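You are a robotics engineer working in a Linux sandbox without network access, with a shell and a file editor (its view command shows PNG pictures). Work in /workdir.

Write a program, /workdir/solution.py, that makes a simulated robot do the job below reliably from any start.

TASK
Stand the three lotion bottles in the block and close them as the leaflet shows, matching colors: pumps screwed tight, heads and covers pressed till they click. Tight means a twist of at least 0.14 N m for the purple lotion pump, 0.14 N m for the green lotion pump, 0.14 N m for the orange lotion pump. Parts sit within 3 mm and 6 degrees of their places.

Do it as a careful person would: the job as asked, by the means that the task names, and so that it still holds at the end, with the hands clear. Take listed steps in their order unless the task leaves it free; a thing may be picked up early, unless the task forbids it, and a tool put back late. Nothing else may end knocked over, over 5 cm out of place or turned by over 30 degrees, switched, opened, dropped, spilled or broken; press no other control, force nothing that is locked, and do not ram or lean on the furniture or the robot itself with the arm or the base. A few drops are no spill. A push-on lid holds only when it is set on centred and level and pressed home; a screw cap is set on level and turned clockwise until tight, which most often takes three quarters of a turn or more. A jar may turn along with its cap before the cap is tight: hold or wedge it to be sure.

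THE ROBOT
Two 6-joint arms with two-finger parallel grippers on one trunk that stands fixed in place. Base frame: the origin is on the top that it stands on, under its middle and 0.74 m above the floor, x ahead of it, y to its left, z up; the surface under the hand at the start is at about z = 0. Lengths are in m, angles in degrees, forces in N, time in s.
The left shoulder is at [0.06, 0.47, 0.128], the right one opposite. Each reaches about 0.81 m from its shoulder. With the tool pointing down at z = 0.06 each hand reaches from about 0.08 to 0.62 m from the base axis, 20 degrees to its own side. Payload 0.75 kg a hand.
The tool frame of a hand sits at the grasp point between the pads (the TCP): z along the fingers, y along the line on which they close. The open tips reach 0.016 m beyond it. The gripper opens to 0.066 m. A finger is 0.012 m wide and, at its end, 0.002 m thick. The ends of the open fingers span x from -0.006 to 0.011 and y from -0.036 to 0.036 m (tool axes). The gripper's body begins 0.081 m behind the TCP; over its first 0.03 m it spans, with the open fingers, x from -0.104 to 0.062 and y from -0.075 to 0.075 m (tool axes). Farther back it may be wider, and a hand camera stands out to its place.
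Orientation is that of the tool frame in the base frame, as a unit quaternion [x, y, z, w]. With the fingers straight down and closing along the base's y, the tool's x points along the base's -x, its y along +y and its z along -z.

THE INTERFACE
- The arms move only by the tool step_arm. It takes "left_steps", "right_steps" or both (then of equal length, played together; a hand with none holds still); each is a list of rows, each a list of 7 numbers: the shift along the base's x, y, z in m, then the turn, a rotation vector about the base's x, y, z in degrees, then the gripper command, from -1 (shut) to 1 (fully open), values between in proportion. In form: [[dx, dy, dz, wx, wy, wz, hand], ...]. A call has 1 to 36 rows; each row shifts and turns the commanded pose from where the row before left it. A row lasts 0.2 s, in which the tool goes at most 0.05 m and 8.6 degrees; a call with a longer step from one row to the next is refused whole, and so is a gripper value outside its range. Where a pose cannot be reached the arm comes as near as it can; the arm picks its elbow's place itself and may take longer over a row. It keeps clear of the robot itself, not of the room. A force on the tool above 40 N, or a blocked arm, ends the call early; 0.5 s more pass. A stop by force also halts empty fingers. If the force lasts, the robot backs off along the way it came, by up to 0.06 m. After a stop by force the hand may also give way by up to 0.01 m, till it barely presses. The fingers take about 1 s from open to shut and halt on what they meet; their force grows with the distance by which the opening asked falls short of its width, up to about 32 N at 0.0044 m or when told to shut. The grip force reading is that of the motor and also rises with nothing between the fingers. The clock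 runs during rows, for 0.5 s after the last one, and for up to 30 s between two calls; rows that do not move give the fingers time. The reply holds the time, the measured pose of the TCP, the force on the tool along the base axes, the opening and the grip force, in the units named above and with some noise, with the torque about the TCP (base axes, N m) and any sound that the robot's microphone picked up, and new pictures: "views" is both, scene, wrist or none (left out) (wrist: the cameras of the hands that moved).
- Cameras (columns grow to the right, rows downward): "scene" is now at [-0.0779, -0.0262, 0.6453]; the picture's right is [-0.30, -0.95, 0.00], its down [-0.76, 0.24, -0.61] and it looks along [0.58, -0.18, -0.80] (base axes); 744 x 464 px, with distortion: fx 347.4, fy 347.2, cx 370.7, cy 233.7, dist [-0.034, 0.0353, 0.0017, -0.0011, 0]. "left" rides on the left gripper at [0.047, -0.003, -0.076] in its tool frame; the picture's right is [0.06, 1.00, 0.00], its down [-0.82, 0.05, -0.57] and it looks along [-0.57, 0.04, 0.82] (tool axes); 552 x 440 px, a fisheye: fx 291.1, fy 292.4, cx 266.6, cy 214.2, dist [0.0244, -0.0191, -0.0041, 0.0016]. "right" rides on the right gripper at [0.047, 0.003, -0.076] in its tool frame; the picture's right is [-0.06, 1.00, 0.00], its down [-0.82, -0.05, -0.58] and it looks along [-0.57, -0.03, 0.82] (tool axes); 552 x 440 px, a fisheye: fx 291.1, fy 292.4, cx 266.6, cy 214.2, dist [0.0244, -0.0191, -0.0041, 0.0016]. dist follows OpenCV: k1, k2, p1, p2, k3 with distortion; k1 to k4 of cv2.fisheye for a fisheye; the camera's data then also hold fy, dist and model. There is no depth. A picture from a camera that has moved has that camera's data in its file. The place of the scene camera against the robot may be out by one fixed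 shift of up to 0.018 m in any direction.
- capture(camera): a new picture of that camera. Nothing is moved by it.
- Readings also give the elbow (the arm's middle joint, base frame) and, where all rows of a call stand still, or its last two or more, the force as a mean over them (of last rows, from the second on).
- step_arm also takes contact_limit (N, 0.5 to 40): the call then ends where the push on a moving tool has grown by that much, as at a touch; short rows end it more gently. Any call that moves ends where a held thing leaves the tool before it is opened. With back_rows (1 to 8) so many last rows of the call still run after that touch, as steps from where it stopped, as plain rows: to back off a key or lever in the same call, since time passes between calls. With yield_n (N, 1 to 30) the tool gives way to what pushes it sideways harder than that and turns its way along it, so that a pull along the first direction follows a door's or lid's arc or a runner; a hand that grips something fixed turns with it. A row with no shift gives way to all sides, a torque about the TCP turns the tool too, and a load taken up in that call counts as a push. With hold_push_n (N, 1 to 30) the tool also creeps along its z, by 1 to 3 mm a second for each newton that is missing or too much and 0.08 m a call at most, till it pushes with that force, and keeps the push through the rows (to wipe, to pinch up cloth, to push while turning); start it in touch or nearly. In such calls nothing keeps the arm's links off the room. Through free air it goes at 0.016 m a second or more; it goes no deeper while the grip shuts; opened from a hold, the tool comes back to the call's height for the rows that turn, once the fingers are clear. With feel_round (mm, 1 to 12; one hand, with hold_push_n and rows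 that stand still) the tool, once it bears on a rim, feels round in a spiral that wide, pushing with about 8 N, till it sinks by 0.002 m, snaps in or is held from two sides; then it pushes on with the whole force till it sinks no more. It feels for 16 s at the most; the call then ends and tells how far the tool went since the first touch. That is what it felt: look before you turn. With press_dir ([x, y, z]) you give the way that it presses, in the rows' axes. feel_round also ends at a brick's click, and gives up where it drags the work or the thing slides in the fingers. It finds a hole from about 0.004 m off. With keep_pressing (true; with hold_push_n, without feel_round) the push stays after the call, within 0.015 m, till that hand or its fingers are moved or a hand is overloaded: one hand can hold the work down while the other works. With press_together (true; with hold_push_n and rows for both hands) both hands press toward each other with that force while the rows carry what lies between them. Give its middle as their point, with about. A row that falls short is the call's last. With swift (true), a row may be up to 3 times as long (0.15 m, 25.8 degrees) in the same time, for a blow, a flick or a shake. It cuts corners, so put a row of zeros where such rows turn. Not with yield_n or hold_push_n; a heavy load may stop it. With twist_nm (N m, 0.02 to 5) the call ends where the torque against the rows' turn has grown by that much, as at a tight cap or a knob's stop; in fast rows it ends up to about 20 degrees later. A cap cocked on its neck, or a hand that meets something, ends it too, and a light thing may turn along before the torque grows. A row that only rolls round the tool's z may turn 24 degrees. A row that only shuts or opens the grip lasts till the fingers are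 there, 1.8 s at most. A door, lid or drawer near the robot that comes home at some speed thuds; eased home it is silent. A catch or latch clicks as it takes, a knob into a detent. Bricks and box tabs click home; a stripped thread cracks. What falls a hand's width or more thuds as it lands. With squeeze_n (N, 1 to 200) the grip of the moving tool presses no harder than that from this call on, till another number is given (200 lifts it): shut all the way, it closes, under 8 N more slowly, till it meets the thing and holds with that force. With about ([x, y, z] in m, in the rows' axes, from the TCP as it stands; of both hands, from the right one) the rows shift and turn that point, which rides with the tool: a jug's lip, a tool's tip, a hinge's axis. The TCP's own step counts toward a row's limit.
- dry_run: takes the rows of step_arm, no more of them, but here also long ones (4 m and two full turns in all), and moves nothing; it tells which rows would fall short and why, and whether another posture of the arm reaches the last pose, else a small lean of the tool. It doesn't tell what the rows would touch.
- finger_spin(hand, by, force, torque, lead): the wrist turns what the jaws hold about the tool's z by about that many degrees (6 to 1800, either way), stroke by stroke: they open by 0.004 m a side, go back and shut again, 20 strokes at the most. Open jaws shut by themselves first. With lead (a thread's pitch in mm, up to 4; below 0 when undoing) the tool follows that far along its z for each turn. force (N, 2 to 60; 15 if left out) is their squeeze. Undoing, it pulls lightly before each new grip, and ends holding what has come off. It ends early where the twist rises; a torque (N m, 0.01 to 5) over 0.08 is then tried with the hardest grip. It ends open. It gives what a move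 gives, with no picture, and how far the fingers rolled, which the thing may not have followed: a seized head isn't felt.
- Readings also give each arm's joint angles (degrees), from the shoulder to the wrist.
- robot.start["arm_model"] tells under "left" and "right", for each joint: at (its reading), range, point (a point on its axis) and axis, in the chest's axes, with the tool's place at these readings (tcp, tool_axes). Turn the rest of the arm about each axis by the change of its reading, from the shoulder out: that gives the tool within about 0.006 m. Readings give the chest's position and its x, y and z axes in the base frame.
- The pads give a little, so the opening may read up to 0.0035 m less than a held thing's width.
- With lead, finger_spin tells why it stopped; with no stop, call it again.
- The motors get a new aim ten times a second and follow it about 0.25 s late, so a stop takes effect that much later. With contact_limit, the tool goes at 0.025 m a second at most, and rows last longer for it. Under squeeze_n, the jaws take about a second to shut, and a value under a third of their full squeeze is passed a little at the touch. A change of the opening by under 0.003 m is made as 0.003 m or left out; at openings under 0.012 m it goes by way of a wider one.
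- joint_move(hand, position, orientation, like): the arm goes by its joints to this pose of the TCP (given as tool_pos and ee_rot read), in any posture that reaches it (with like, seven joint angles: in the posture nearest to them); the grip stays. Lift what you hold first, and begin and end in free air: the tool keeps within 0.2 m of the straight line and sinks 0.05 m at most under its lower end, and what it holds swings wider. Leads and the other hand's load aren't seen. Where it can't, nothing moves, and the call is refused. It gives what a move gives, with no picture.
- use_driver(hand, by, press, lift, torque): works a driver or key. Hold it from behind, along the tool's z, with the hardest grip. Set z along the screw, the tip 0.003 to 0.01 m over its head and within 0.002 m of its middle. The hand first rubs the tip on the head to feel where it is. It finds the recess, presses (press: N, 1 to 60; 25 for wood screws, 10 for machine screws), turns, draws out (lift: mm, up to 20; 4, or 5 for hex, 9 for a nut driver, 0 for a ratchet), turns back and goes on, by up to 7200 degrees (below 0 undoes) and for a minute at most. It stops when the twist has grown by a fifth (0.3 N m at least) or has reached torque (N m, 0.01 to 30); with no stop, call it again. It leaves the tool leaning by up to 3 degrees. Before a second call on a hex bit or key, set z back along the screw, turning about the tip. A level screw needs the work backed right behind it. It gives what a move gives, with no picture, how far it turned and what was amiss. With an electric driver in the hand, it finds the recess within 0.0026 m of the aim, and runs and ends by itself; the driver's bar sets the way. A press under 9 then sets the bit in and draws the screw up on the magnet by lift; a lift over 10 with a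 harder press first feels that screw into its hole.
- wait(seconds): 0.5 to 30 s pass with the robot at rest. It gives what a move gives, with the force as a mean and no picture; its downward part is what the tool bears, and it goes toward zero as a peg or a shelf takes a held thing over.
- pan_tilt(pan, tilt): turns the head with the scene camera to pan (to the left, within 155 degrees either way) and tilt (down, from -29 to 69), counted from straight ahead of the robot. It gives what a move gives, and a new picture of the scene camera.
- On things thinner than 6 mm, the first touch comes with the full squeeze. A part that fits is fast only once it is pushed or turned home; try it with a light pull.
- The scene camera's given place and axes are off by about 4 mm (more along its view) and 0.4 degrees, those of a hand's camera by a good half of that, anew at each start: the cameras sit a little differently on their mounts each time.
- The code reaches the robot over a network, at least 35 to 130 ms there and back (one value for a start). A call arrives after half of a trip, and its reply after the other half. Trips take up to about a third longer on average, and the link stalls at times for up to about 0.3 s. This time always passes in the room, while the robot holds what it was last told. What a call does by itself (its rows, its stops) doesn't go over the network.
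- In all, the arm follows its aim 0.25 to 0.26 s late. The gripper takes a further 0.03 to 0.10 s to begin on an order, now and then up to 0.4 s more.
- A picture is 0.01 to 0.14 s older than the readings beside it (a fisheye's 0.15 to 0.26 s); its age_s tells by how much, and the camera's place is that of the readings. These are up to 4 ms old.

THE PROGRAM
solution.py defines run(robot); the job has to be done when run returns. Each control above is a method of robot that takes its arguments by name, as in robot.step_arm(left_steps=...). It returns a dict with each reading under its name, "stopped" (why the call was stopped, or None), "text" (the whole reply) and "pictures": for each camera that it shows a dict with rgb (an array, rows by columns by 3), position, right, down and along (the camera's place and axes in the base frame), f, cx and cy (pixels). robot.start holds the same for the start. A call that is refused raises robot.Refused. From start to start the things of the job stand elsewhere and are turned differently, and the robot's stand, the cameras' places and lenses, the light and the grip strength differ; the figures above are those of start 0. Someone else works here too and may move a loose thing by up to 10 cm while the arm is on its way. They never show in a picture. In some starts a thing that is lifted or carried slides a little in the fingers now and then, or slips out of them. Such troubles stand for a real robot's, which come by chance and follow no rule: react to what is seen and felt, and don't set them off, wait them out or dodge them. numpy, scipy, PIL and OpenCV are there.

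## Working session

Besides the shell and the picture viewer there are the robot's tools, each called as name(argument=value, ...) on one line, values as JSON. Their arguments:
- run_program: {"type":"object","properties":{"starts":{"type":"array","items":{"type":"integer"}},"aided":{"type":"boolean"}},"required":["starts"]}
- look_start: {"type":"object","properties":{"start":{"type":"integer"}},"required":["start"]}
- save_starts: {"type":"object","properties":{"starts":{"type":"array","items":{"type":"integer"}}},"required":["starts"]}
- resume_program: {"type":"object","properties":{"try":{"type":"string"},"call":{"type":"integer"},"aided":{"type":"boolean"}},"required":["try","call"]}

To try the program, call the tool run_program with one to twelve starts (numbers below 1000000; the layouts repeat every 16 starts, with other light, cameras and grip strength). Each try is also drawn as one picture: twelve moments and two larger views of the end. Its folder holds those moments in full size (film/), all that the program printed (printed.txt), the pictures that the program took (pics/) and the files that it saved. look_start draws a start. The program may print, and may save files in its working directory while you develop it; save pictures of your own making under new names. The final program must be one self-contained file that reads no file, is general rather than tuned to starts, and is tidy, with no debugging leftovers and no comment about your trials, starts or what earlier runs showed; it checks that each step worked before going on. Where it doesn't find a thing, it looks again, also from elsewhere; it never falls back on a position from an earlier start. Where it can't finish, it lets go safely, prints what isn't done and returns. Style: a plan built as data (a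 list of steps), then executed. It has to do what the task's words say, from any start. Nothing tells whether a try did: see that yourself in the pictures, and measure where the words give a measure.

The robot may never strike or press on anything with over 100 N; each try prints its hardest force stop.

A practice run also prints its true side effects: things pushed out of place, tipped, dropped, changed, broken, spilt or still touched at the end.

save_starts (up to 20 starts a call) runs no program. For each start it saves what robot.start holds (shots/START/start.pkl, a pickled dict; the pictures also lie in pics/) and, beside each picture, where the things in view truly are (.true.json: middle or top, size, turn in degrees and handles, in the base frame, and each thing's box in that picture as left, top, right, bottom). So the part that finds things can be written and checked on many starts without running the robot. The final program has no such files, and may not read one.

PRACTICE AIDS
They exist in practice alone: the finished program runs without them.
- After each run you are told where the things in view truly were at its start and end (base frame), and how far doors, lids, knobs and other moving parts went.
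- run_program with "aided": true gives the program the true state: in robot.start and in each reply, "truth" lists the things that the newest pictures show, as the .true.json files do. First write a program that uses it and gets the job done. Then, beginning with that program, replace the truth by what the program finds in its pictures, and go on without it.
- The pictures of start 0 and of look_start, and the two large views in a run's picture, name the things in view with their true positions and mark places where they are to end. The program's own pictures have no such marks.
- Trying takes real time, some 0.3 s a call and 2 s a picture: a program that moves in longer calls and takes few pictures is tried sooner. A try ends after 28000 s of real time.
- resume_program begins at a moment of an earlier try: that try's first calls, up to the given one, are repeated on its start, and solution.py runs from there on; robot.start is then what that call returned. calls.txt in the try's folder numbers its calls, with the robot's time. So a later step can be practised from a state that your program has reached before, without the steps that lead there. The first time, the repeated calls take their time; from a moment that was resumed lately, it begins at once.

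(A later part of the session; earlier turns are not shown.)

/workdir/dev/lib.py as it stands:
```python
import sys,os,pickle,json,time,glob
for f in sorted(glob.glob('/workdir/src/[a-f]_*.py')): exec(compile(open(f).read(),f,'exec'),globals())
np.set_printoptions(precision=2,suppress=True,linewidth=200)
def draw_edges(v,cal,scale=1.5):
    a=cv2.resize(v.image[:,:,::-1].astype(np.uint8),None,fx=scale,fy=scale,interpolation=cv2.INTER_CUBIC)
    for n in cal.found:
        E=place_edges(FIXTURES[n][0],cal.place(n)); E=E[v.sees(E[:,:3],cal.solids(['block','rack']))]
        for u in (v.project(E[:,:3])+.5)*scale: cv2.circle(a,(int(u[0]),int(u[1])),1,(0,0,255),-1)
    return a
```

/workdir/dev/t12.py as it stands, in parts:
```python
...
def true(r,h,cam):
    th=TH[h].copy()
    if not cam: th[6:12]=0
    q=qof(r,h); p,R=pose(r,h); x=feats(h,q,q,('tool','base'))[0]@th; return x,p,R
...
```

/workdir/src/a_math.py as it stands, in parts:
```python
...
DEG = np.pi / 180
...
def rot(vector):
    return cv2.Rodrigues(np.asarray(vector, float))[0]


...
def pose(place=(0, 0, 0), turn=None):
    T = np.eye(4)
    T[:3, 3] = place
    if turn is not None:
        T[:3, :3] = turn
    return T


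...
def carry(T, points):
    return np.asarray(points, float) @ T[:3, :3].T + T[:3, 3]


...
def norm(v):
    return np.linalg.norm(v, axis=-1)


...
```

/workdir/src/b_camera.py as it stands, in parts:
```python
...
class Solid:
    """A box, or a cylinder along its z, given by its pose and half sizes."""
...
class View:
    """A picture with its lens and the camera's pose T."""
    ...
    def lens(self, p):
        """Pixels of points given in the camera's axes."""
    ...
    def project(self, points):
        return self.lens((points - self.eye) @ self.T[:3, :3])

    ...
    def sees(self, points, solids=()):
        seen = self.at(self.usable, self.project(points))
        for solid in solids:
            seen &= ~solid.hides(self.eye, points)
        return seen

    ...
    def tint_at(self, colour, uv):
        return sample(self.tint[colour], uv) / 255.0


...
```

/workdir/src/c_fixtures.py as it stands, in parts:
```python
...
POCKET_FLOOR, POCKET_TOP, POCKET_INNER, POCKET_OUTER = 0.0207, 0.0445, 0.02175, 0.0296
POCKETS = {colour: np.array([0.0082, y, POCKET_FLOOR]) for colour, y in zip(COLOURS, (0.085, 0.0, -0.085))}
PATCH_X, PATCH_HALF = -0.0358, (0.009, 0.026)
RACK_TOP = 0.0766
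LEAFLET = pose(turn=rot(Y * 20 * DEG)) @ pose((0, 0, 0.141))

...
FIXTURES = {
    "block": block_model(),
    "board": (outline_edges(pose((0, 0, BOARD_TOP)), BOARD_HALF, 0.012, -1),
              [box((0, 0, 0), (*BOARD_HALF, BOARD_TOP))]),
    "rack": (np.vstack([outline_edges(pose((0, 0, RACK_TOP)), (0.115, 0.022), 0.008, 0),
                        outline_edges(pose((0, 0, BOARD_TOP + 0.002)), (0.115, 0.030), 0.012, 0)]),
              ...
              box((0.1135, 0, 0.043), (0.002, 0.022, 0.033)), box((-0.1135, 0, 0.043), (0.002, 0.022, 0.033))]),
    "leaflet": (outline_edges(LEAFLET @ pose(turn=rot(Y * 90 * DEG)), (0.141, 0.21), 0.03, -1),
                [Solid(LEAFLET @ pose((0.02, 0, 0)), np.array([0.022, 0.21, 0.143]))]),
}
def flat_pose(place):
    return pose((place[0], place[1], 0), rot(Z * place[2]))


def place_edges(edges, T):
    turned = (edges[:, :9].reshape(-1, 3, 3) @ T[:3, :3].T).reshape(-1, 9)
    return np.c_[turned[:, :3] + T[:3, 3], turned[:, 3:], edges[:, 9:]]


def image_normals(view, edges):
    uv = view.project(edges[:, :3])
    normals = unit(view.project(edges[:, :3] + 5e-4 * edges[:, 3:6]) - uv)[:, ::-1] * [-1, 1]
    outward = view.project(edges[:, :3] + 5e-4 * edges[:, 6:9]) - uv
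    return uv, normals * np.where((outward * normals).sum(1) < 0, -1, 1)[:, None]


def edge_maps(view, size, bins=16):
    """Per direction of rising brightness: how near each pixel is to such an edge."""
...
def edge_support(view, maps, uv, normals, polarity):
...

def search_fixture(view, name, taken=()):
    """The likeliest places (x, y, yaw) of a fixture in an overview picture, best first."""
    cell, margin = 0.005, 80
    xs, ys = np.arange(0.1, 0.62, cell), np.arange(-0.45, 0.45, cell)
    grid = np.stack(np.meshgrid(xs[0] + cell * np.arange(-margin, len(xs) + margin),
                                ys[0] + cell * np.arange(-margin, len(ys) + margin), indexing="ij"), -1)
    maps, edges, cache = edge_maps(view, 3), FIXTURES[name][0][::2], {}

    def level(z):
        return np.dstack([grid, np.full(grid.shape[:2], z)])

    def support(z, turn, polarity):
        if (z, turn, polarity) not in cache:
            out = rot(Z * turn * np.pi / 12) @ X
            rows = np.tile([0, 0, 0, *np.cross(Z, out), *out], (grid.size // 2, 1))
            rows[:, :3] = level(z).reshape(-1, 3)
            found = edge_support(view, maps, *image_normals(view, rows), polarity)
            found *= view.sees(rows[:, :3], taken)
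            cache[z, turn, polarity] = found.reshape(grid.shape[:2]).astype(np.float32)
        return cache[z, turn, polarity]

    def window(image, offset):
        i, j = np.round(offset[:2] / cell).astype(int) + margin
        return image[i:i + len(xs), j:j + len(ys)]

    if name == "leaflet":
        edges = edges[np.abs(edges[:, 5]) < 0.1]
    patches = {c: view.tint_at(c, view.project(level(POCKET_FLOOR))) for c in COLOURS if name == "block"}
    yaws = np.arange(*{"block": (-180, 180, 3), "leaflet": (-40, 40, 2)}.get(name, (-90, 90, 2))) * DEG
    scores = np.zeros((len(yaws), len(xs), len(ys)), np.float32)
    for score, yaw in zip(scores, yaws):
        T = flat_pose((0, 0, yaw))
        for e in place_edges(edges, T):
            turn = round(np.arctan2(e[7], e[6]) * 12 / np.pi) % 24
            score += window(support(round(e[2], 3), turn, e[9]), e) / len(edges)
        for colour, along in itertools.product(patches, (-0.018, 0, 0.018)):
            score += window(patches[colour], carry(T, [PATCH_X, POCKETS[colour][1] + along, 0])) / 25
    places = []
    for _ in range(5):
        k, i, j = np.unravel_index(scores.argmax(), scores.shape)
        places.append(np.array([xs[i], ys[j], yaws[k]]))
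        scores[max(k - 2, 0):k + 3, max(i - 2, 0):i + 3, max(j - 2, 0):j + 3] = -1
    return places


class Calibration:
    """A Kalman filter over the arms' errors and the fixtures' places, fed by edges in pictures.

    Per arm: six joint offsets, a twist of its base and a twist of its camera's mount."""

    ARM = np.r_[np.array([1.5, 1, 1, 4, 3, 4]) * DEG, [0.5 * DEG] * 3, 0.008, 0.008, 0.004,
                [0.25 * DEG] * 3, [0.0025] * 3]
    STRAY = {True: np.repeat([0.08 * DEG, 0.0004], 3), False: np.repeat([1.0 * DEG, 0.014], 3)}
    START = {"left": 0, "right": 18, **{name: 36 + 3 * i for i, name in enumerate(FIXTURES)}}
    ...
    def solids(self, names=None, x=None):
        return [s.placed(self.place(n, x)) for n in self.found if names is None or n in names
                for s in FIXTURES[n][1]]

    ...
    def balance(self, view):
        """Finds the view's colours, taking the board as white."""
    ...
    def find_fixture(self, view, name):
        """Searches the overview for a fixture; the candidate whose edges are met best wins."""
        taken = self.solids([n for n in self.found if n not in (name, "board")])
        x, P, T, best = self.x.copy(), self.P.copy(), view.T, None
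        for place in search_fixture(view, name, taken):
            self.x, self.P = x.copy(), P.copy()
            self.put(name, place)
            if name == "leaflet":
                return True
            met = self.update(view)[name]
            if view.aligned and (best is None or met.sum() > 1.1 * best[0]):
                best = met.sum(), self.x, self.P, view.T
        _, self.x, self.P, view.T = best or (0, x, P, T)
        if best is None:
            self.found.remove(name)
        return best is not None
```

```bash
cd /workdir; cat mkexp.sh; cat exp/common.py; ls exp runs
```

```text
#!/bin/bash
# mkexp.sh NAME [RUN CALL]
cat src/a_math.py src/e_arm.py exp/common.py exp/$1.py > solution.py
if [ -n "$2" ]; then python3 - $2 $3 >> solution.py <<'PY'
import sys,pickle
S=pickle.load(open('/workdir/runs/'+sys.argv[1]+'/snap.pkl','rb')) 
print('from numpy import array\nRESUME=',repr(S[int(sys.argv[2])]))
PY
fi
import pickle, sys
np.set_printoptions(precision=2,suppress=True,linewidth=200)
TH={'left':np.array([ 0.01425, -0.01134, -0.00727, -0.04921, -0.04561,  0.02519, -0.00025, -0.00031, -0.00101, -0.00116, -0.00054, -0.00306,  0.00325,  0.01159, -0.00228, -0.01124, -0.00116,  0.00036]),
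'right':np.array([-0.01473, -0.00454, -0.00649,  0.06654,  0.03214,  0.02036, -0.00126,  0.00178,  0.00081, -0.00202,  0.00014,  0.00128,  0.00537,  0.00825, -0.00236,  0.0058 , -0.00514,  0.00074])}
class Cal:
    def base(s,h): return nudged(pose(SHOULDER[h]),TH[h][12:18])@pose(-SHOULDER[h])
    def tool(s,h,q): return s.base(h)@forward(h,q+TH[h][:6])
    def joints(s,h,T,like): return inverse_near(h,inv(s.base(h))@T,like+TH[h][:6])-TH[h][:6]
class Link:
    def __init__(s,robot): s.r=robot; s.state=dict(robot.start); s.log=[('start',{},robot.start)]; s.truth={t['name']:t for t in robot.start.get('truth',[])}
    def call(s,name,**kw):
        r=getattr(s.r,name)(**kw); s.log.append((name,kw,r))
        for k in list(s.state):
            if 'mean' in k and 'time' in r: del s.state[k]
        s.state.update(r)
        for t in r.get('truth') or []: s.truth[t['name']]=t
        extra=[l for l in r['text'].split('\n') if not l.startswith(('time','left_','right_','chest','head pan','left joints','right joints','taken','stops so'))]
        if extra and name!='capture': print('   >>',len(s.log)-1,name,extra)
        return r
def setup(robot):
    global L,A
    sys.stdout=open('dbg.txt','w'); L=Link(robot)
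    if RESUME: L.state={**RESUME['state'],**L.state}; L.log=[('pad',{},{})]*RESUME['n']+L.log
    A={h:Arm(L,h,Cal()) for h in HANDS}
    if RESUME:
        for h,a in A.items(): c,w,a.opening,g=RESUME[h]; a.command,a.way,a.servo.gains=np.array(c),np.array(w),np.array(g)
    return L,A['left'],A['right']
SNAP={}; RESUME=None
def mark(m=''):
    n=len(L.log)-1; SNAP[n]=dict(n=n,state={k:v for k,v in L.state.items() if k.startswith(('left_','right_'))},**{h:(a.command.tolist(),a.way.tolist(),a.opening,a.servo.gains.tolist()) for h,a in A.items()})
def done(): pickle.dump(L.log,open('log.pkl','wb')); pickle.dump(SNAP,open('snap.pkl','wb')); sys.stdout.flush()
def st(a,msg='',T=None):
    s=L.state; h=a.hand; P=a.pose; mark()
    print(len(L.log)-1,h[0],'t%.0f'%s['time'],msg,'p',(P[:3,3]*1e3).round(1),*(() if T is None else('miss',(twist_between(T,P)*np.repeat([1/DEG,1e3],3)).round(1))),'F',s.get(h+'_mean force',s[h+'_force']),s[h+'_torque'],'w',s[h+'_gripper_width'],s[h+'_gripper_force'])
def tr(*names):
    for n in names:
        t=L.truth[n]; print('    TRUTH',n,t['centre'],t['yaw'],t['tilt'],t['foot_top_z'],{k:t[k] for k in t if k not in('name','centre','size','yaw','box','tilt','foot_top_z')})
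def cap(*cams):
    for c in cams: L.call('capture',camera=c)
def D(x,y,z,yaw,lean=0): return pose([x,y,z],downward(yaw*DEG,lean*DEG))
def G(x,y,z,yaw,lean=0): return D(x,y,z,yaw,lean)@pose([-.0025,0,0])
def jm(a,T):
    try: a.sync(a.calibration.joints(a.hand,T,np.array([0,0,1,0,1.5,0.])))
    except L.r.Refused as e: print('REFUSED',T[:3,3],e)
def jf(a,T):
    q1=a.calibration.joints(a.hand,T,np.array([0,0,1,0,1.5,0.])); q0=a.q; n=int(abs(q1-q0).max()/(5*DEG))+2
    a.follow(np.linspace(q0,q1,n)[1:])
def go(a,T,msg='',pace=.02,settle=False,**kw):
    r=a.move(T,pace,**kw); st(a,msg,T)
    if settle: a.settle(T); st(a,'  settled',T)
    return r
def look_pose(target,yaw,elev,dist):
    """tool pose whose camera looks at target"""
    R=downward(yaw*DEG,(90-elev-35)*DEG); ax=R@np.array([-.57,0,.82]); return pose(np.array(target)-ax*dist-R@[.047,0,-.076],R)
def run(robot):
    setup(robot)
    try: main(A['left'],A['right'])
    except Exception as e:
        import traceback; traceback.print_exc(file=sys.stdout)
    done()
exp:
common.py
p1.py
p2.py
p3.py
p4.py
p5.py
p6.py
p7.py

runs:
002_start3
003_start0
004_start0
004_start13
004_start2
005_start2
006_start13
007_start13
008_start13
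009_start13
010_start13
011_start13
012_start13
013_start13
014_start13
015_start13
016_start13
017_start13
```

```bash
cd /workdir && cat exp/p1.py | head -60; ls runs/004_start0 runs/004_start0/pics | head -30; python3 -c "
import json
d=json.load(open('shots/0/pics/000_scene.true.json'))
print(type(d)); 
for t in (d if isinstance(d,list) else d.get('things',d)): print(t)
"; ls shots/0 shots/0/pics
```

```text
def main(l,r):
    jm(r,D(.3,-.3,.22,30)); jm(l,D(.3,.264,.18,-30))
    b=np.array([.337,.264]); 
    go(l,G(*b,.15,20),'above',settle=True); cap('left')
    go(l,G(*b,.068,20),'at',pace=.01,settle=True); cap('left')
    l.set_jaws(0,squeeze_n=20); st(l,'grip')
    go(l,G(*b,.16,20),'lift',pace=.012); cap('left','scene'); tr('orange lotion bottle')
    u=rot(Z*1*DEG); pk=(np.array([.316,.075,0])+u@[.0082,-.085,0])[:2]
    go(l,G(*pk,.16,1),'over',pace=.02)
    go(l,G(*pk,.112,1),'hover',pace=.01,settle=True); cap('left','scene'); tr('orange lotion bottle')
    for z in(.104,.096,.088,.082,.078,.075): go(l,G(*pk,z,1),'down',pace=.004)
    cap('scene'); tr('orange lotion bottle')
    l.set_jaws(.066); go(l,G(*pk,.17,1),'up',pace=.012); cap('left','scene'); tr('orange lotion bottle')
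    jm(l,D(.3,.25,.2,-30)); jm(l,look_pose([*pk,.11],-90,15,.21)); st(l,'side'); cap('left')
    p=np.array([.336,-.11])
    jm(r,G(*p,.18,50)); go(r,G(*p,.14,50),'above pump',settle=True); cap('right')
    go(r,G(*p,.094,50),'at',pace=.01,settle=True); cap('right','left')
    r.set_jaws(0,squeeze_n=20); st(r,'grip'); cap('right')
    go(r,G(*p,.2,50),'lift',pace=.008); cap('right','scene','left'); tr('orange lotion pump')
    go(r,G(*pk,.2,50),'over',pace=.02,settle=True); cap('right','left'); tr('orange lotion pump')
    go(r,G(*pk,.135,50),'in',pace=.008,settle=True); cap('right','left'); tr('orange lotion pump')
    for z in np.arange(.131,.105,-.003):
        go(r,G(*pk,z,50),'down',pace=.004,still=3)
        if L.state['right_mean force'][2]>12: break
    cap('right','left'); tr('orange lotion pump')
runs/004_start0:
calls.txt
film
film.png
log.pkl
pics
printed.txt
solution.py

runs/004_start0/pics:
000_left.json
000_left.png
000_right.json
000_right.png
000_scene.json
000_scene.png
004_scene.json
004_scene.png
005_left.json
005_left.png
006_left.json
006_left.png
008_left.json
008_left.png
009_left.json
009_left.png
011_left.json
011_left.png
012_left.json
012_left.png
<class 'dict'>
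{'name': 'capping block', 'centre': [0.346, -0.01, 0.027], 'size': [0.264, 0.1, 0.034], 'yaw': -90.0, 'tilt': 0, 'foot_top_z': [0.01, 0.044], 'box': [234, 225, 367, 297]}
{'name': 'purple lotion bottle', 'centre': [0.354, 0.173, 0.053], 'size': [0.042, 0.042, 0.085], 'yaw': 0.0, 'tilt': 0, 'foot_top_z': [0.01, 0.095], 'box': [187, 252, 221, 291]}
{'name': 'green lotion bottle', 'centre': [0.25, 0.14, 0.053], 'size': [0.042, 0.042, 0.085], 'yaw': 152.0, 'tilt': 0, 'foot_top_z': [0.01, 0.095], 'box': [203, 294, 245, 333]}
{'name': 'orange lotion bottle', 'centre': [0.455, 0.184, 0.053], 'size': [0.042, 0.042, 0.085], 'yaw': 101.0, 'tilt': 0, 'foot_top_z': [0.01, 0.095], 'box': [180, 215, 215, 253]}
{'name': 'purple lotion pump', 'centre': [0.166, -0.206, 0.025], 'size': [0.03, 0.03, 0.095], 'yaw': -126.0, 'tilt': 90, 'foot_top_z': [0.008, 0.043], 'box': [413, 284, 431, 329]}
{'name': 'purple pump head', 'centre': [0.206, -0.121, 0.019], 'size': [0.017, 0.017, 0.017], 'yaw': 6.0, 'tilt': 0, 'foot_top_z': [0.011, 0.028], 'box': [367, 296, 376, 308]}
{'name': 'purple pump cover', 'centre': [0.508, -0.35, 0.015], 'size': [0.03, 0.03, 0.034], 'yaw': -123.0, 'tilt': 89, 'foot_top_z': [-0.007, 0.037], 'box': [412, 167, 427, 184]}
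{'name': 'green lotion pump', 'centre': [0.429, -0.111, 0.025], 'size': [0.03, 0.03, 0.095], 'yaw': -112.0, 'tilt': 90, 'foot_top_z': [0.007, 0.043], 'box': [330, 201, 345, 228]}
{'name': 'green pump head', 'centre': [0.187, 0.158, 0.019], 'size': [0.017, 0.017, 0.017], 'yaw': 15.0, 'tilt': 0, 'foot_top_z': [0.011, 0.028], 'box': [216, 349, 229, 362]}
{'name': 'green pump cover', 'centre': [0.34, -0.339, 0.028], 'size': [0.03, 0.03, 0.034], 'yaw': -132.0, 'tilt': 0, 'foot_top_z': [0.01, 0.045], 'box': [437, 211, 453, 231]}
{'name': 'orange lotion pump', 'centre': [0.336, -0.21, 0.066], 'size': [0.03, 0.03, 0.095], 'yaw': -90.0, 'tilt': 0, 'foot_top_z': [0.018, 0.113], 'box': [386, 209, 400, 228]}
{'name': 'orange pump head', 'centre': [0.26, -0.088, 0.019], 'size': [0.017, 0.017, 0.017], 'yaw': 154.0, 'tilt': 0, 'foot_top_z': [0.01, 0.027], 'box': [341, 278, 351, 289]}
{'name': 'orange pump cover', 'centre': [0.076, -0.173, 0.018], 'size': [0.03, 0.03, 0.034], 'yaw': -45.0, 'tilt': 0, 'foot_top_z': [0.0, 0.035], 'box': [412, 347, 432, 371]}
{'name': 'white prep board', 'centre': [0.326, -0.01, 0.005], 'size': [0.66, 0.32, 0.01], 'yaw': -90.0, 'tilt': 0, 'foot_top_z': [0.0, 0.011], 'box': [123, 184, 480, 401]}
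{'name': 'pump rack', 'centre': [0.336, -0.21, 0.043], 'size': [0.06, 0.23, 0.066], 'yaw': -90.0, 'tilt': 0, 'foot_top_z': [0.01, 0.076], 'box': [363, 183, 424, 289]}
{'name': 'capping leaflet', 'centre': [0.599, -0.013, 0.133], 'size': [0.42, 0.193, 0.265], 'yaw': -89.0, 'tilt': 0, 'foot_top_z': [0.0, 0.265], 'box': [145, 58, 373, 231]}
shots/0:
pics
start.pkl

shots/0/pics:
000_left.json
000_left.png
000_left.true.json
000_right.json
000_right.png
000_right.true.json
000_scene.json
000_scene.png
000_scene.true.json
```

View /workdir/start0/pics/000_scene.png

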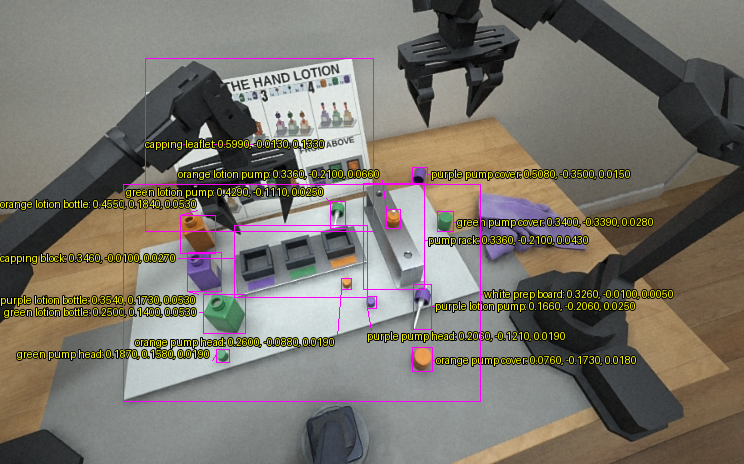

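View /workdir/tmp/m1.png

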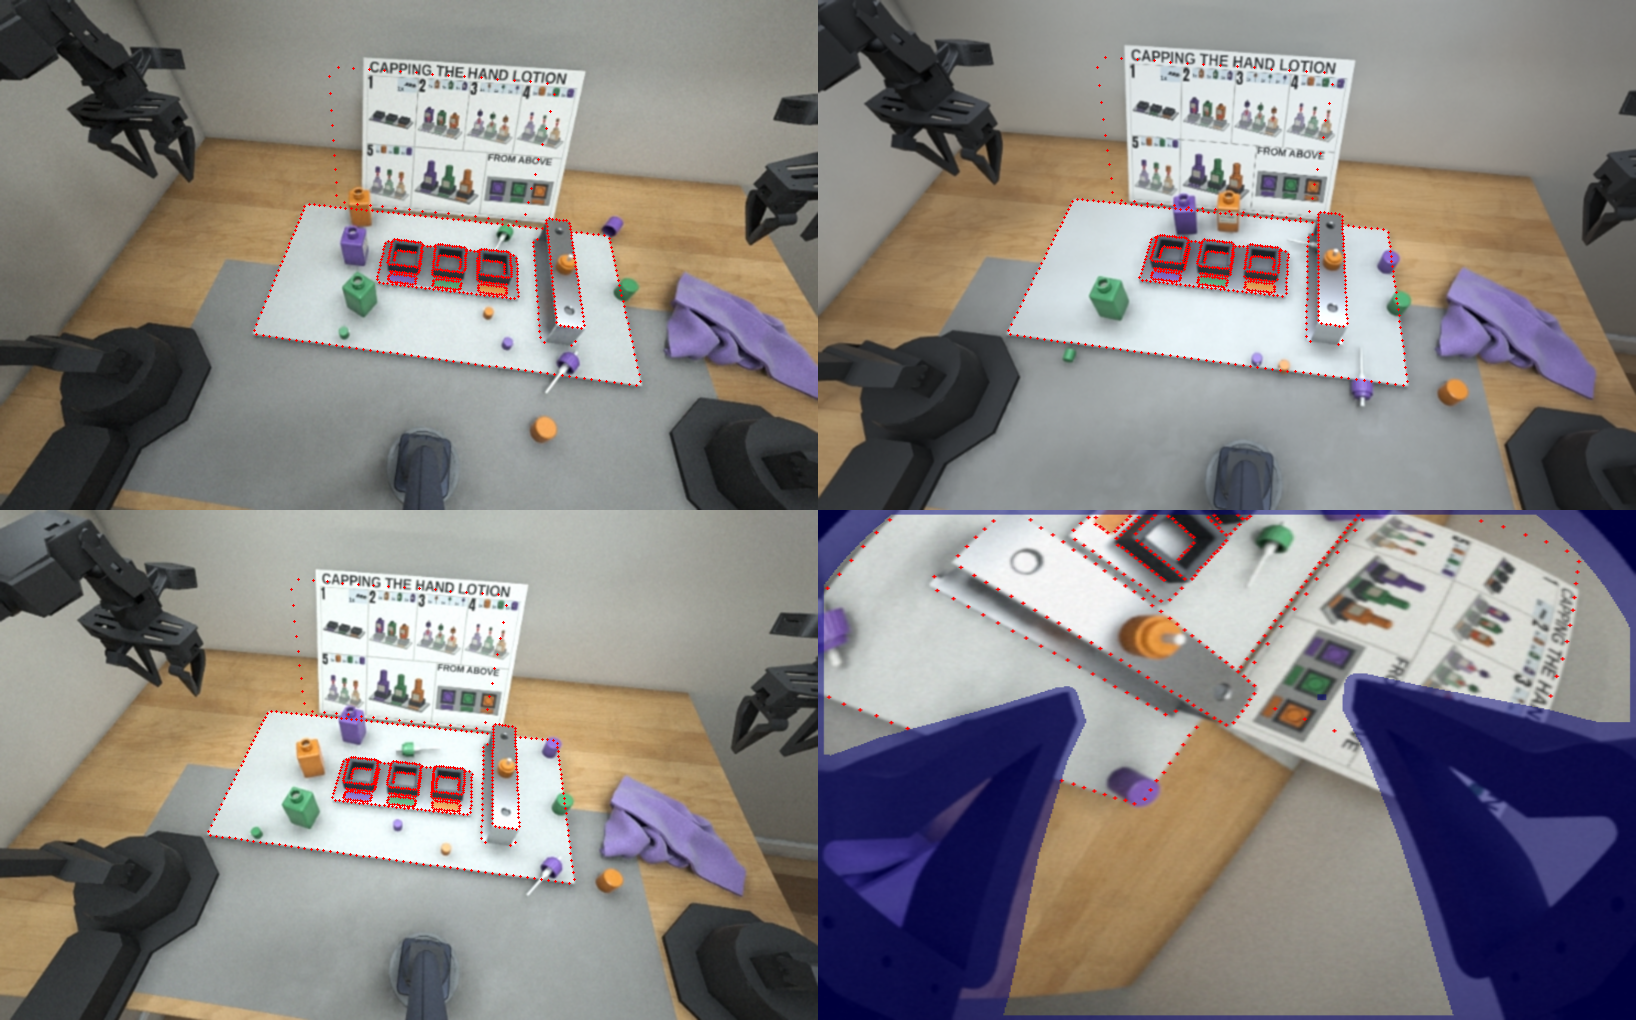

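```bash
cd /workdir/dev && cat > t15.py <<'E'
from lib import *
for s in range(16):
    d=json.load(open(f'../shots/{s}/pics/000_scene.true.json'))
    T={t['name']:t for t in d['things']} if 'things' in d else None
    print(s,[(T[n]['centre'][:2],T[n]['yaw']) for n in ('capping leaflet','white prep board','capping block','pump rack') if n in T], [n for n in T if 'lotion' not in n and 'pump' not in n])
def ray(v,u):
    from scipy.optimize import least_squares
    r=least_squares(lambda p:v.lens(np.r_[p,1])-u,[0,0]); return v.T[:3,:3]@np.r_[r.x,1]
for s,cs in ((0,[(364,57),(585,70),(555,221),(363,204)]),(2,[(1126-818,45),(1355-818,60)]),(13,[(316,569-510),(528,584-510)])):
    L=pickle.load(open(f'../runs/004_start{s}/log.pkl','rb')); pic=[r['pictures']['scene'] for n,kw,r,c in L if 'scene' in r.get('pictures',{})][-1]
    v=View('scene',pic); cal=Calibration(); cal.balance(v)
    for n in ('block','board'): cal.find_fixture(v,n)
    for c,z in zip(cs,(.265,.265,0,0)):
        d=ray(v,(np.array(c)+.5)/1.1-.5); print(s,(v.eye+d*(z-v.eye[2])/d[2])*1e3)
E
python3 t15.py
```

```text
0 [([0.599, -0.013], -89.0), ([0.326, -0.01], -90.0), ([0.346, -0.01], -90.0), ([0.336, -0.21], -90.0)] ['capping block', 'white prep board', 'capping leaflet']
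1 [([0.326, 0.09], -90.0), ([0.386, 0.106], 97.0), ([0.336, -0.11], -90.0)] ['capping block', 'white prep board', 'guest towel']
2 [([0.326, 0.09], -90.0), ([0.346, 0.09], -90.0), ([0.336, -0.11], -90.0)] ['capping block', 'white prep board', 'guest towel']
3 [([0.326, 0.14], -90.0), ([0.346, 0.14], -90.0), ([0.336, -0.06], -90.0)] ['capping block', 'guest towel', 'white prep board']
4 [([0.326, 0.09], -90.0), ([0.346, 0.09], -90.0), ([0.336, -0.11], -90.0)] ['capping block', 'white prep board', 'guest towel']
5 [([0.599, 0.112], -91.0), ([0.326, 0.09], -90.0), ([0.346, 0.09], -90.0), ([0.336, -0.11], -90.0)] ['capping block', 'white prep board', 'capping leaflet']
6 [([0.593, 0.09], -90.0), ([0.326, 0.09], -90.0), ([0.346, 0.09], -90.0), ([0.336, -0.11], -90.0)] ['capping block', 'white prep board', 'capping leaflet']
7 [([0.593, 0.09], -90.0), ([0.326, 0.09], -90.0), ([0.346, 0.09], -90.0), ([0.336, -0.11], -90.0)] ['capping block', 'white prep board', 'capping leaflet']
8 [([0.602, 0.099], -90.0), ([0.326, 0.09], -90.0), ([0.346, 0.09], -90.0), ([0.336, -0.11], -90.0)] ['capping block', 'white prep board', 'capping leaflet']
9 [([0.597, 0.081], -89.0), ([0.326, 0.09], -90.0), ([0.399, 0.117], 99.0), ([0.336, -0.11], -90.0)] ['capping block', 'white prep board', 'capping leaflet']
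10 [([0.6, -0.02], -90.0), ([0.319, -0.002], -89.0), ([0.34, -0.002], -89.0), ([0.333, -0.202], -89.0)] ['capping block', 'white prep board', 'capping leaflet']
11 [([0.326, 0.09], -90.0), ([0.369, 0.077], -88.0), ([0.336, -0.11], -90.0)] ['capping block', 'white prep board', 'guest towel']
12 [([0.326, -0.01], -90.0), ([0.346, -0.01], -90.0), ([0.336, -0.21], -90.0)] ['capping block', 'white prep board', 'guest towel']
13 [([0.593, 0.09], -90.0), ([0.326, 0.09], -90.0), ([0.316, 0.075], -89.0), ([0.336, -0.11], -90.0)] ['capping block', 'white prep board', 'capping leaflet']
14 [([0.326, 0.09], -90.0), ([0.346, 0.09], -90.0), ([0.336, -0.11], -90.0)] ['capping block', 'white prep board', 'guest towel']
15 [([0.602, 0.105], -90.0), ([0.326, 0.09], -90.0), ([0.35, 0.121], -73.0), ([0.336, -0.11], -90.0)] ['capping block', 'white prep board', 'capping leaflet']
0 [656.05 201.68 265.  ]
0 [ 669.01 -217.06  265.  ]
0 [ 527.66 -229.97    0.  ]
0 [517.5 199.    0. ]
2 [645.15 297.93 265.  ]
2 [ 646.65 -118.56  265.  ]
13 [652.2  299.53 265.  ]
13 [ 653.67 -120.41  265.  ]
```

```bash
cd /workdir && python3 - <<'E'
import re
p='src/c_fixtures.py'; s=open(p).read()
s=s.replace('LEAFLET = pose(turn=rot(Y * 20 * DEG)) @ pose((0, 0, 0.141))','LEAFLET = pose(turn=rot(Y * 26.8 * DEG)) @ pose((0, 0, 0.1485))')
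s=s.replace('''(0.141, 0.21), 0.03, -1),
                [Solid(LEAFLET @ pose((0.02, 0, 0)), np.array([0.022, 0.21, 0.143]))]),''','''(0.1485, 0.21), 0.02, -1),
                [Solid(LEAFLET @ pose((0.02, 0, 0)), np.array([0.022, 0.21, 0.15]))]),''')
a=s.index('def search_fixture'); b=s.index('class Calibration')
s=s[:a]+'''def search_fixture(view, name, taken=()):
    """The likeliest places (x, y, yaw) of a fixture in an overview picture, best first."""
    maps, edges, cache = edge_maps(view, 3), FIXTURES[name][0][::2], {}
    cell = 0.005
    margin = int(norm(edges[:, :2]).max() / cell) + 2
    xs, ys = np.arange(0.1, 0.66, cell), np.arange(-0.4, 0.4, cell)
    grid = np.stack(np.meshgrid(xs[0] + cell * np.arange(-margin, len(xs) + margin),
                                ys[0] + cell * np.arange(-margin, len(ys) + margin), indexing="ij"), -1)

    def level(z):
        return np.dstack([grid, np.full(grid.shape[:2], z)])

    def support(edge):
        """How well the picture shows such an edge at each cell of the grid."""
        key = tuple(edge[2:10].round(3))
        if key not in cache:
            rows = np.tile(edge[:9], (grid.size // 2, 1))
            rows[:, :3] = level(edge[2]).reshape(-1, 3)
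            found = edge_support(view, maps, *image_normals(view, rows), edge[9])
            found[found > 0] *= view.sees(rows[found > 0, :3], taken)
            cache[key] = found.reshape(grid.shape[:2]).astype(np.float32)
        return cache[key]

    def window(image, offset):
        i, j = np.round(offset[:2] / cell).astype(int) + margin
        return image[i:i + len(xs), j:j + len(ys)]

    patches = {c: view.tint_at(c, view.project(level(POCKET_FLOOR))) for c in COLOURS if name == "block"}
    yaws = np.arange(*{"block": (-180, 180, 3), "leaflet": (-21, 22, 2)}.get(name, (-90, 90, 2))) * DEG
    scores = np.zeros((len(yaws), len(xs), len(ys)), np.float32)
    for score, yaw in zip(scores, yaws):
        T, rounded = flat_pose((0, 0, yaw)), flat_pose((0, 0, round(yaw * 12 / np.pi) * np.pi / 12))
        for edge, alike in zip(place_edges(edges, T), place_edges(edges, rounded)):
            score += window(support(alike), edge) / len(edges)
        for colour, along in itertools.product(patches, (-0.018, 0, 0.018)):
            score += window(patches[colour], carry(T, [PATCH_X, POCKETS[colour][1] + along, 0])) / 25
    places = []
    for _ in range(5):
        k, i, j = np.unravel_index(scores.argmax(), scores.shape)
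        places.append(np.array([xs[i], ys[j], yaws[k]]))
        scores[max(k - 2, 0):k + 3, max(i - 2, 0):i + 3, max(j - 2, 0):j + 3] = -1
    return places


'''+s[b:]
s=s.replace('''        taken = self.solids([n for n in self.found if n not in (name, "board")])
''','''        taken = self.solids(["block"]) if name == "rack" else []
''')
open(p,'w').write(s)
E
cd dev && python3 t14.py | cut -c1-220; cat srv.py
```

```text
0 block True [353.99  -5.56   0.15] 2.5
0 board True [333.34  -5.71   0.16] 3.5
0 rack True [ 344.25 -205.18    0.12] 6.7
0 leaflet True [525. -15.   3.] 7.5
{'block': (np.int64(309), 349), 'board': (np.int64(153), 159), 'rack': (np.int64(83), 93), 'leaflet': (np.int64(0), 0)}
l 1 393/403 | l 1 354/391 | l 1 448/485 | l 1 326/336 | l 1 386/460 | l 1 323/366 | l 1 412/513 | l 1 358/476 | l 1 500/531 | l 1 317/326 | l 1 294/296 | l 1 323/406 | l 1 309/327 | l 1 376/480 | l 1 460/495 | l 1 460/49
[-1.7   0.01 -0.75  6.26  1.46  0.29] [ 1.18  0.42 -0.44 -3.95 -0.86  0.4 ] [[ 350.38   -8.79    0.09]
 [ 330.29   -8.57    0.12]
 [ 340.9  -208.85    0.08]
 [ 525.    -15.      3.  ]] 0.02781367301940918
2 block True [345.26  90.89   0.14] 2.4
2 board True [324.55  90.84   0.17] 3.4
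2 rack True [ 335.18 -109.07    0.33] 6.3
2 leaflet True [510.  90.   1.] 7.1
{'block': (np.int64(314), 346), 'board': (np.int64(148), 159), 'rack': (np.int64(91), 93), 'leaflet': (np.int64(0), 0)}
l 1 318/340 | l 1 419/453 | l 1 381/426 | l 1 389/449 | l 1 312/356 | l 1 315/323 | l 1 448/475 | l 1 300/307 | l 1 382/404 | l 1 344/370 | l 0 106/446 | l 1 368/395 | l 1 356/377 | l 1 401/424 | l 0 98/495 | l 1 434/464
[-0.1  -0.16  0.29  0.7  -2.14 -0.43] [ 0.14  0.02  0.05 -0.86  1.71  4.69] [[ 344.83   89.59   -0.1 ]
 [ 324.76   89.38   -0.11]
 [ 334.6  -110.45   -0.08]
 [ 510.     90.      1.  ]] 0.0321955680847168
13 block True [321.94  75.03   0.8 ] 2.4
13 board True [330.02  90.12   0.09] 3.5
13 rack True [ 340.04 -109.77    0.21] 6.6
13 leaflet True [515.  90.   1.] 7.4
{'block': (np.int64(350), 357), 'board': (np.int64(147), 159), 'rack': (np.int64(90), 93), 'leaflet': (np.int64(0), 0)}
l 1 288/292 | l 1 435/453 | l 1 405/462 | l 1 413/420 | l 1 388/400 | l 1 300/342 | l 1 384/471 | l 1 419/424 | l 1 320/331 | l 1 317/330 | l 1 377/390 | l 1 392/404 | l 1 148/326 | l 1 302/326 | l 1 396/421 | l 1 403/44
[ 0.98 -0.59 -0.32 -2.89 -2.67  1.52] [-1.01 -0.29 -0.27  3.74  1.85  1.3 ] [[ 319.28   75.52    0.62]
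 [ 329.27   90.35   -0.17]
 [ 338.92 -109.67   -0.16]
 [ 515.     90.      1.  ]] 0.028269290924072266
import sys,pickle
exec(open('/workdir/src/a_math.py').read())
np.set_printoptions(precision=2,suppress=True,linewidth=200,formatter={'float':lambda x:'%6.2f'%x})
def rp(r,h): return pose(r[h+'_tool_pos'],Rotation.from_quat(r[h+'_ee_rot']).as_matrix())
def rq(r,h):
    c=np.array(r[h+'_joint angles'])[[0,1,3,4,5,6]]*DEG; return inverse_near(h,rp(r,h),c),c
def replay(L):
    cmd={}; out=[]
    for i,(n,kw,r) in enumerate(L):
        if n=='joint_move':
            h=kw['hand']; cmd[h]=pose(kw['position'],Rotation.from_quat(kw['orientation']).as_matrix()); out.append((i,h,n,cmd[h],r,kw))
        elif n=='step_arm':
            for h in HANDS:
                if h+'_steps' in kw and h in cmd:
                    for row in kw[h+'_steps']: cmd[h]=nudged(cmd[h],np.r_[np.array(row[3:6])*DEG,row[:3]])
                    out.append((i,h,n,cmd[h],r,kw))
    return out
if __name__=='__main__':
    L=pickle.load(open(sys.argv[1]+'/log.pkl','rb')); a,b=int(sys.argv[2]),int(sys.argv[3]); prev={}
    for i,h,n,T,r,kw in replay(L):
        q,c=rq(r,h); qc=inverse_near(h,T,q)
        if a<=i<=b and h in prev: print('%3d'%i,h[0],'dcmd',(qc-prev[h][0])/DEG,'dq',(q-prev[h][1])/DEG,'lead',(qc-q)/DEG,len(kw.get(h+'_steps',[])))
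        prev[h]=(qc,q)
```

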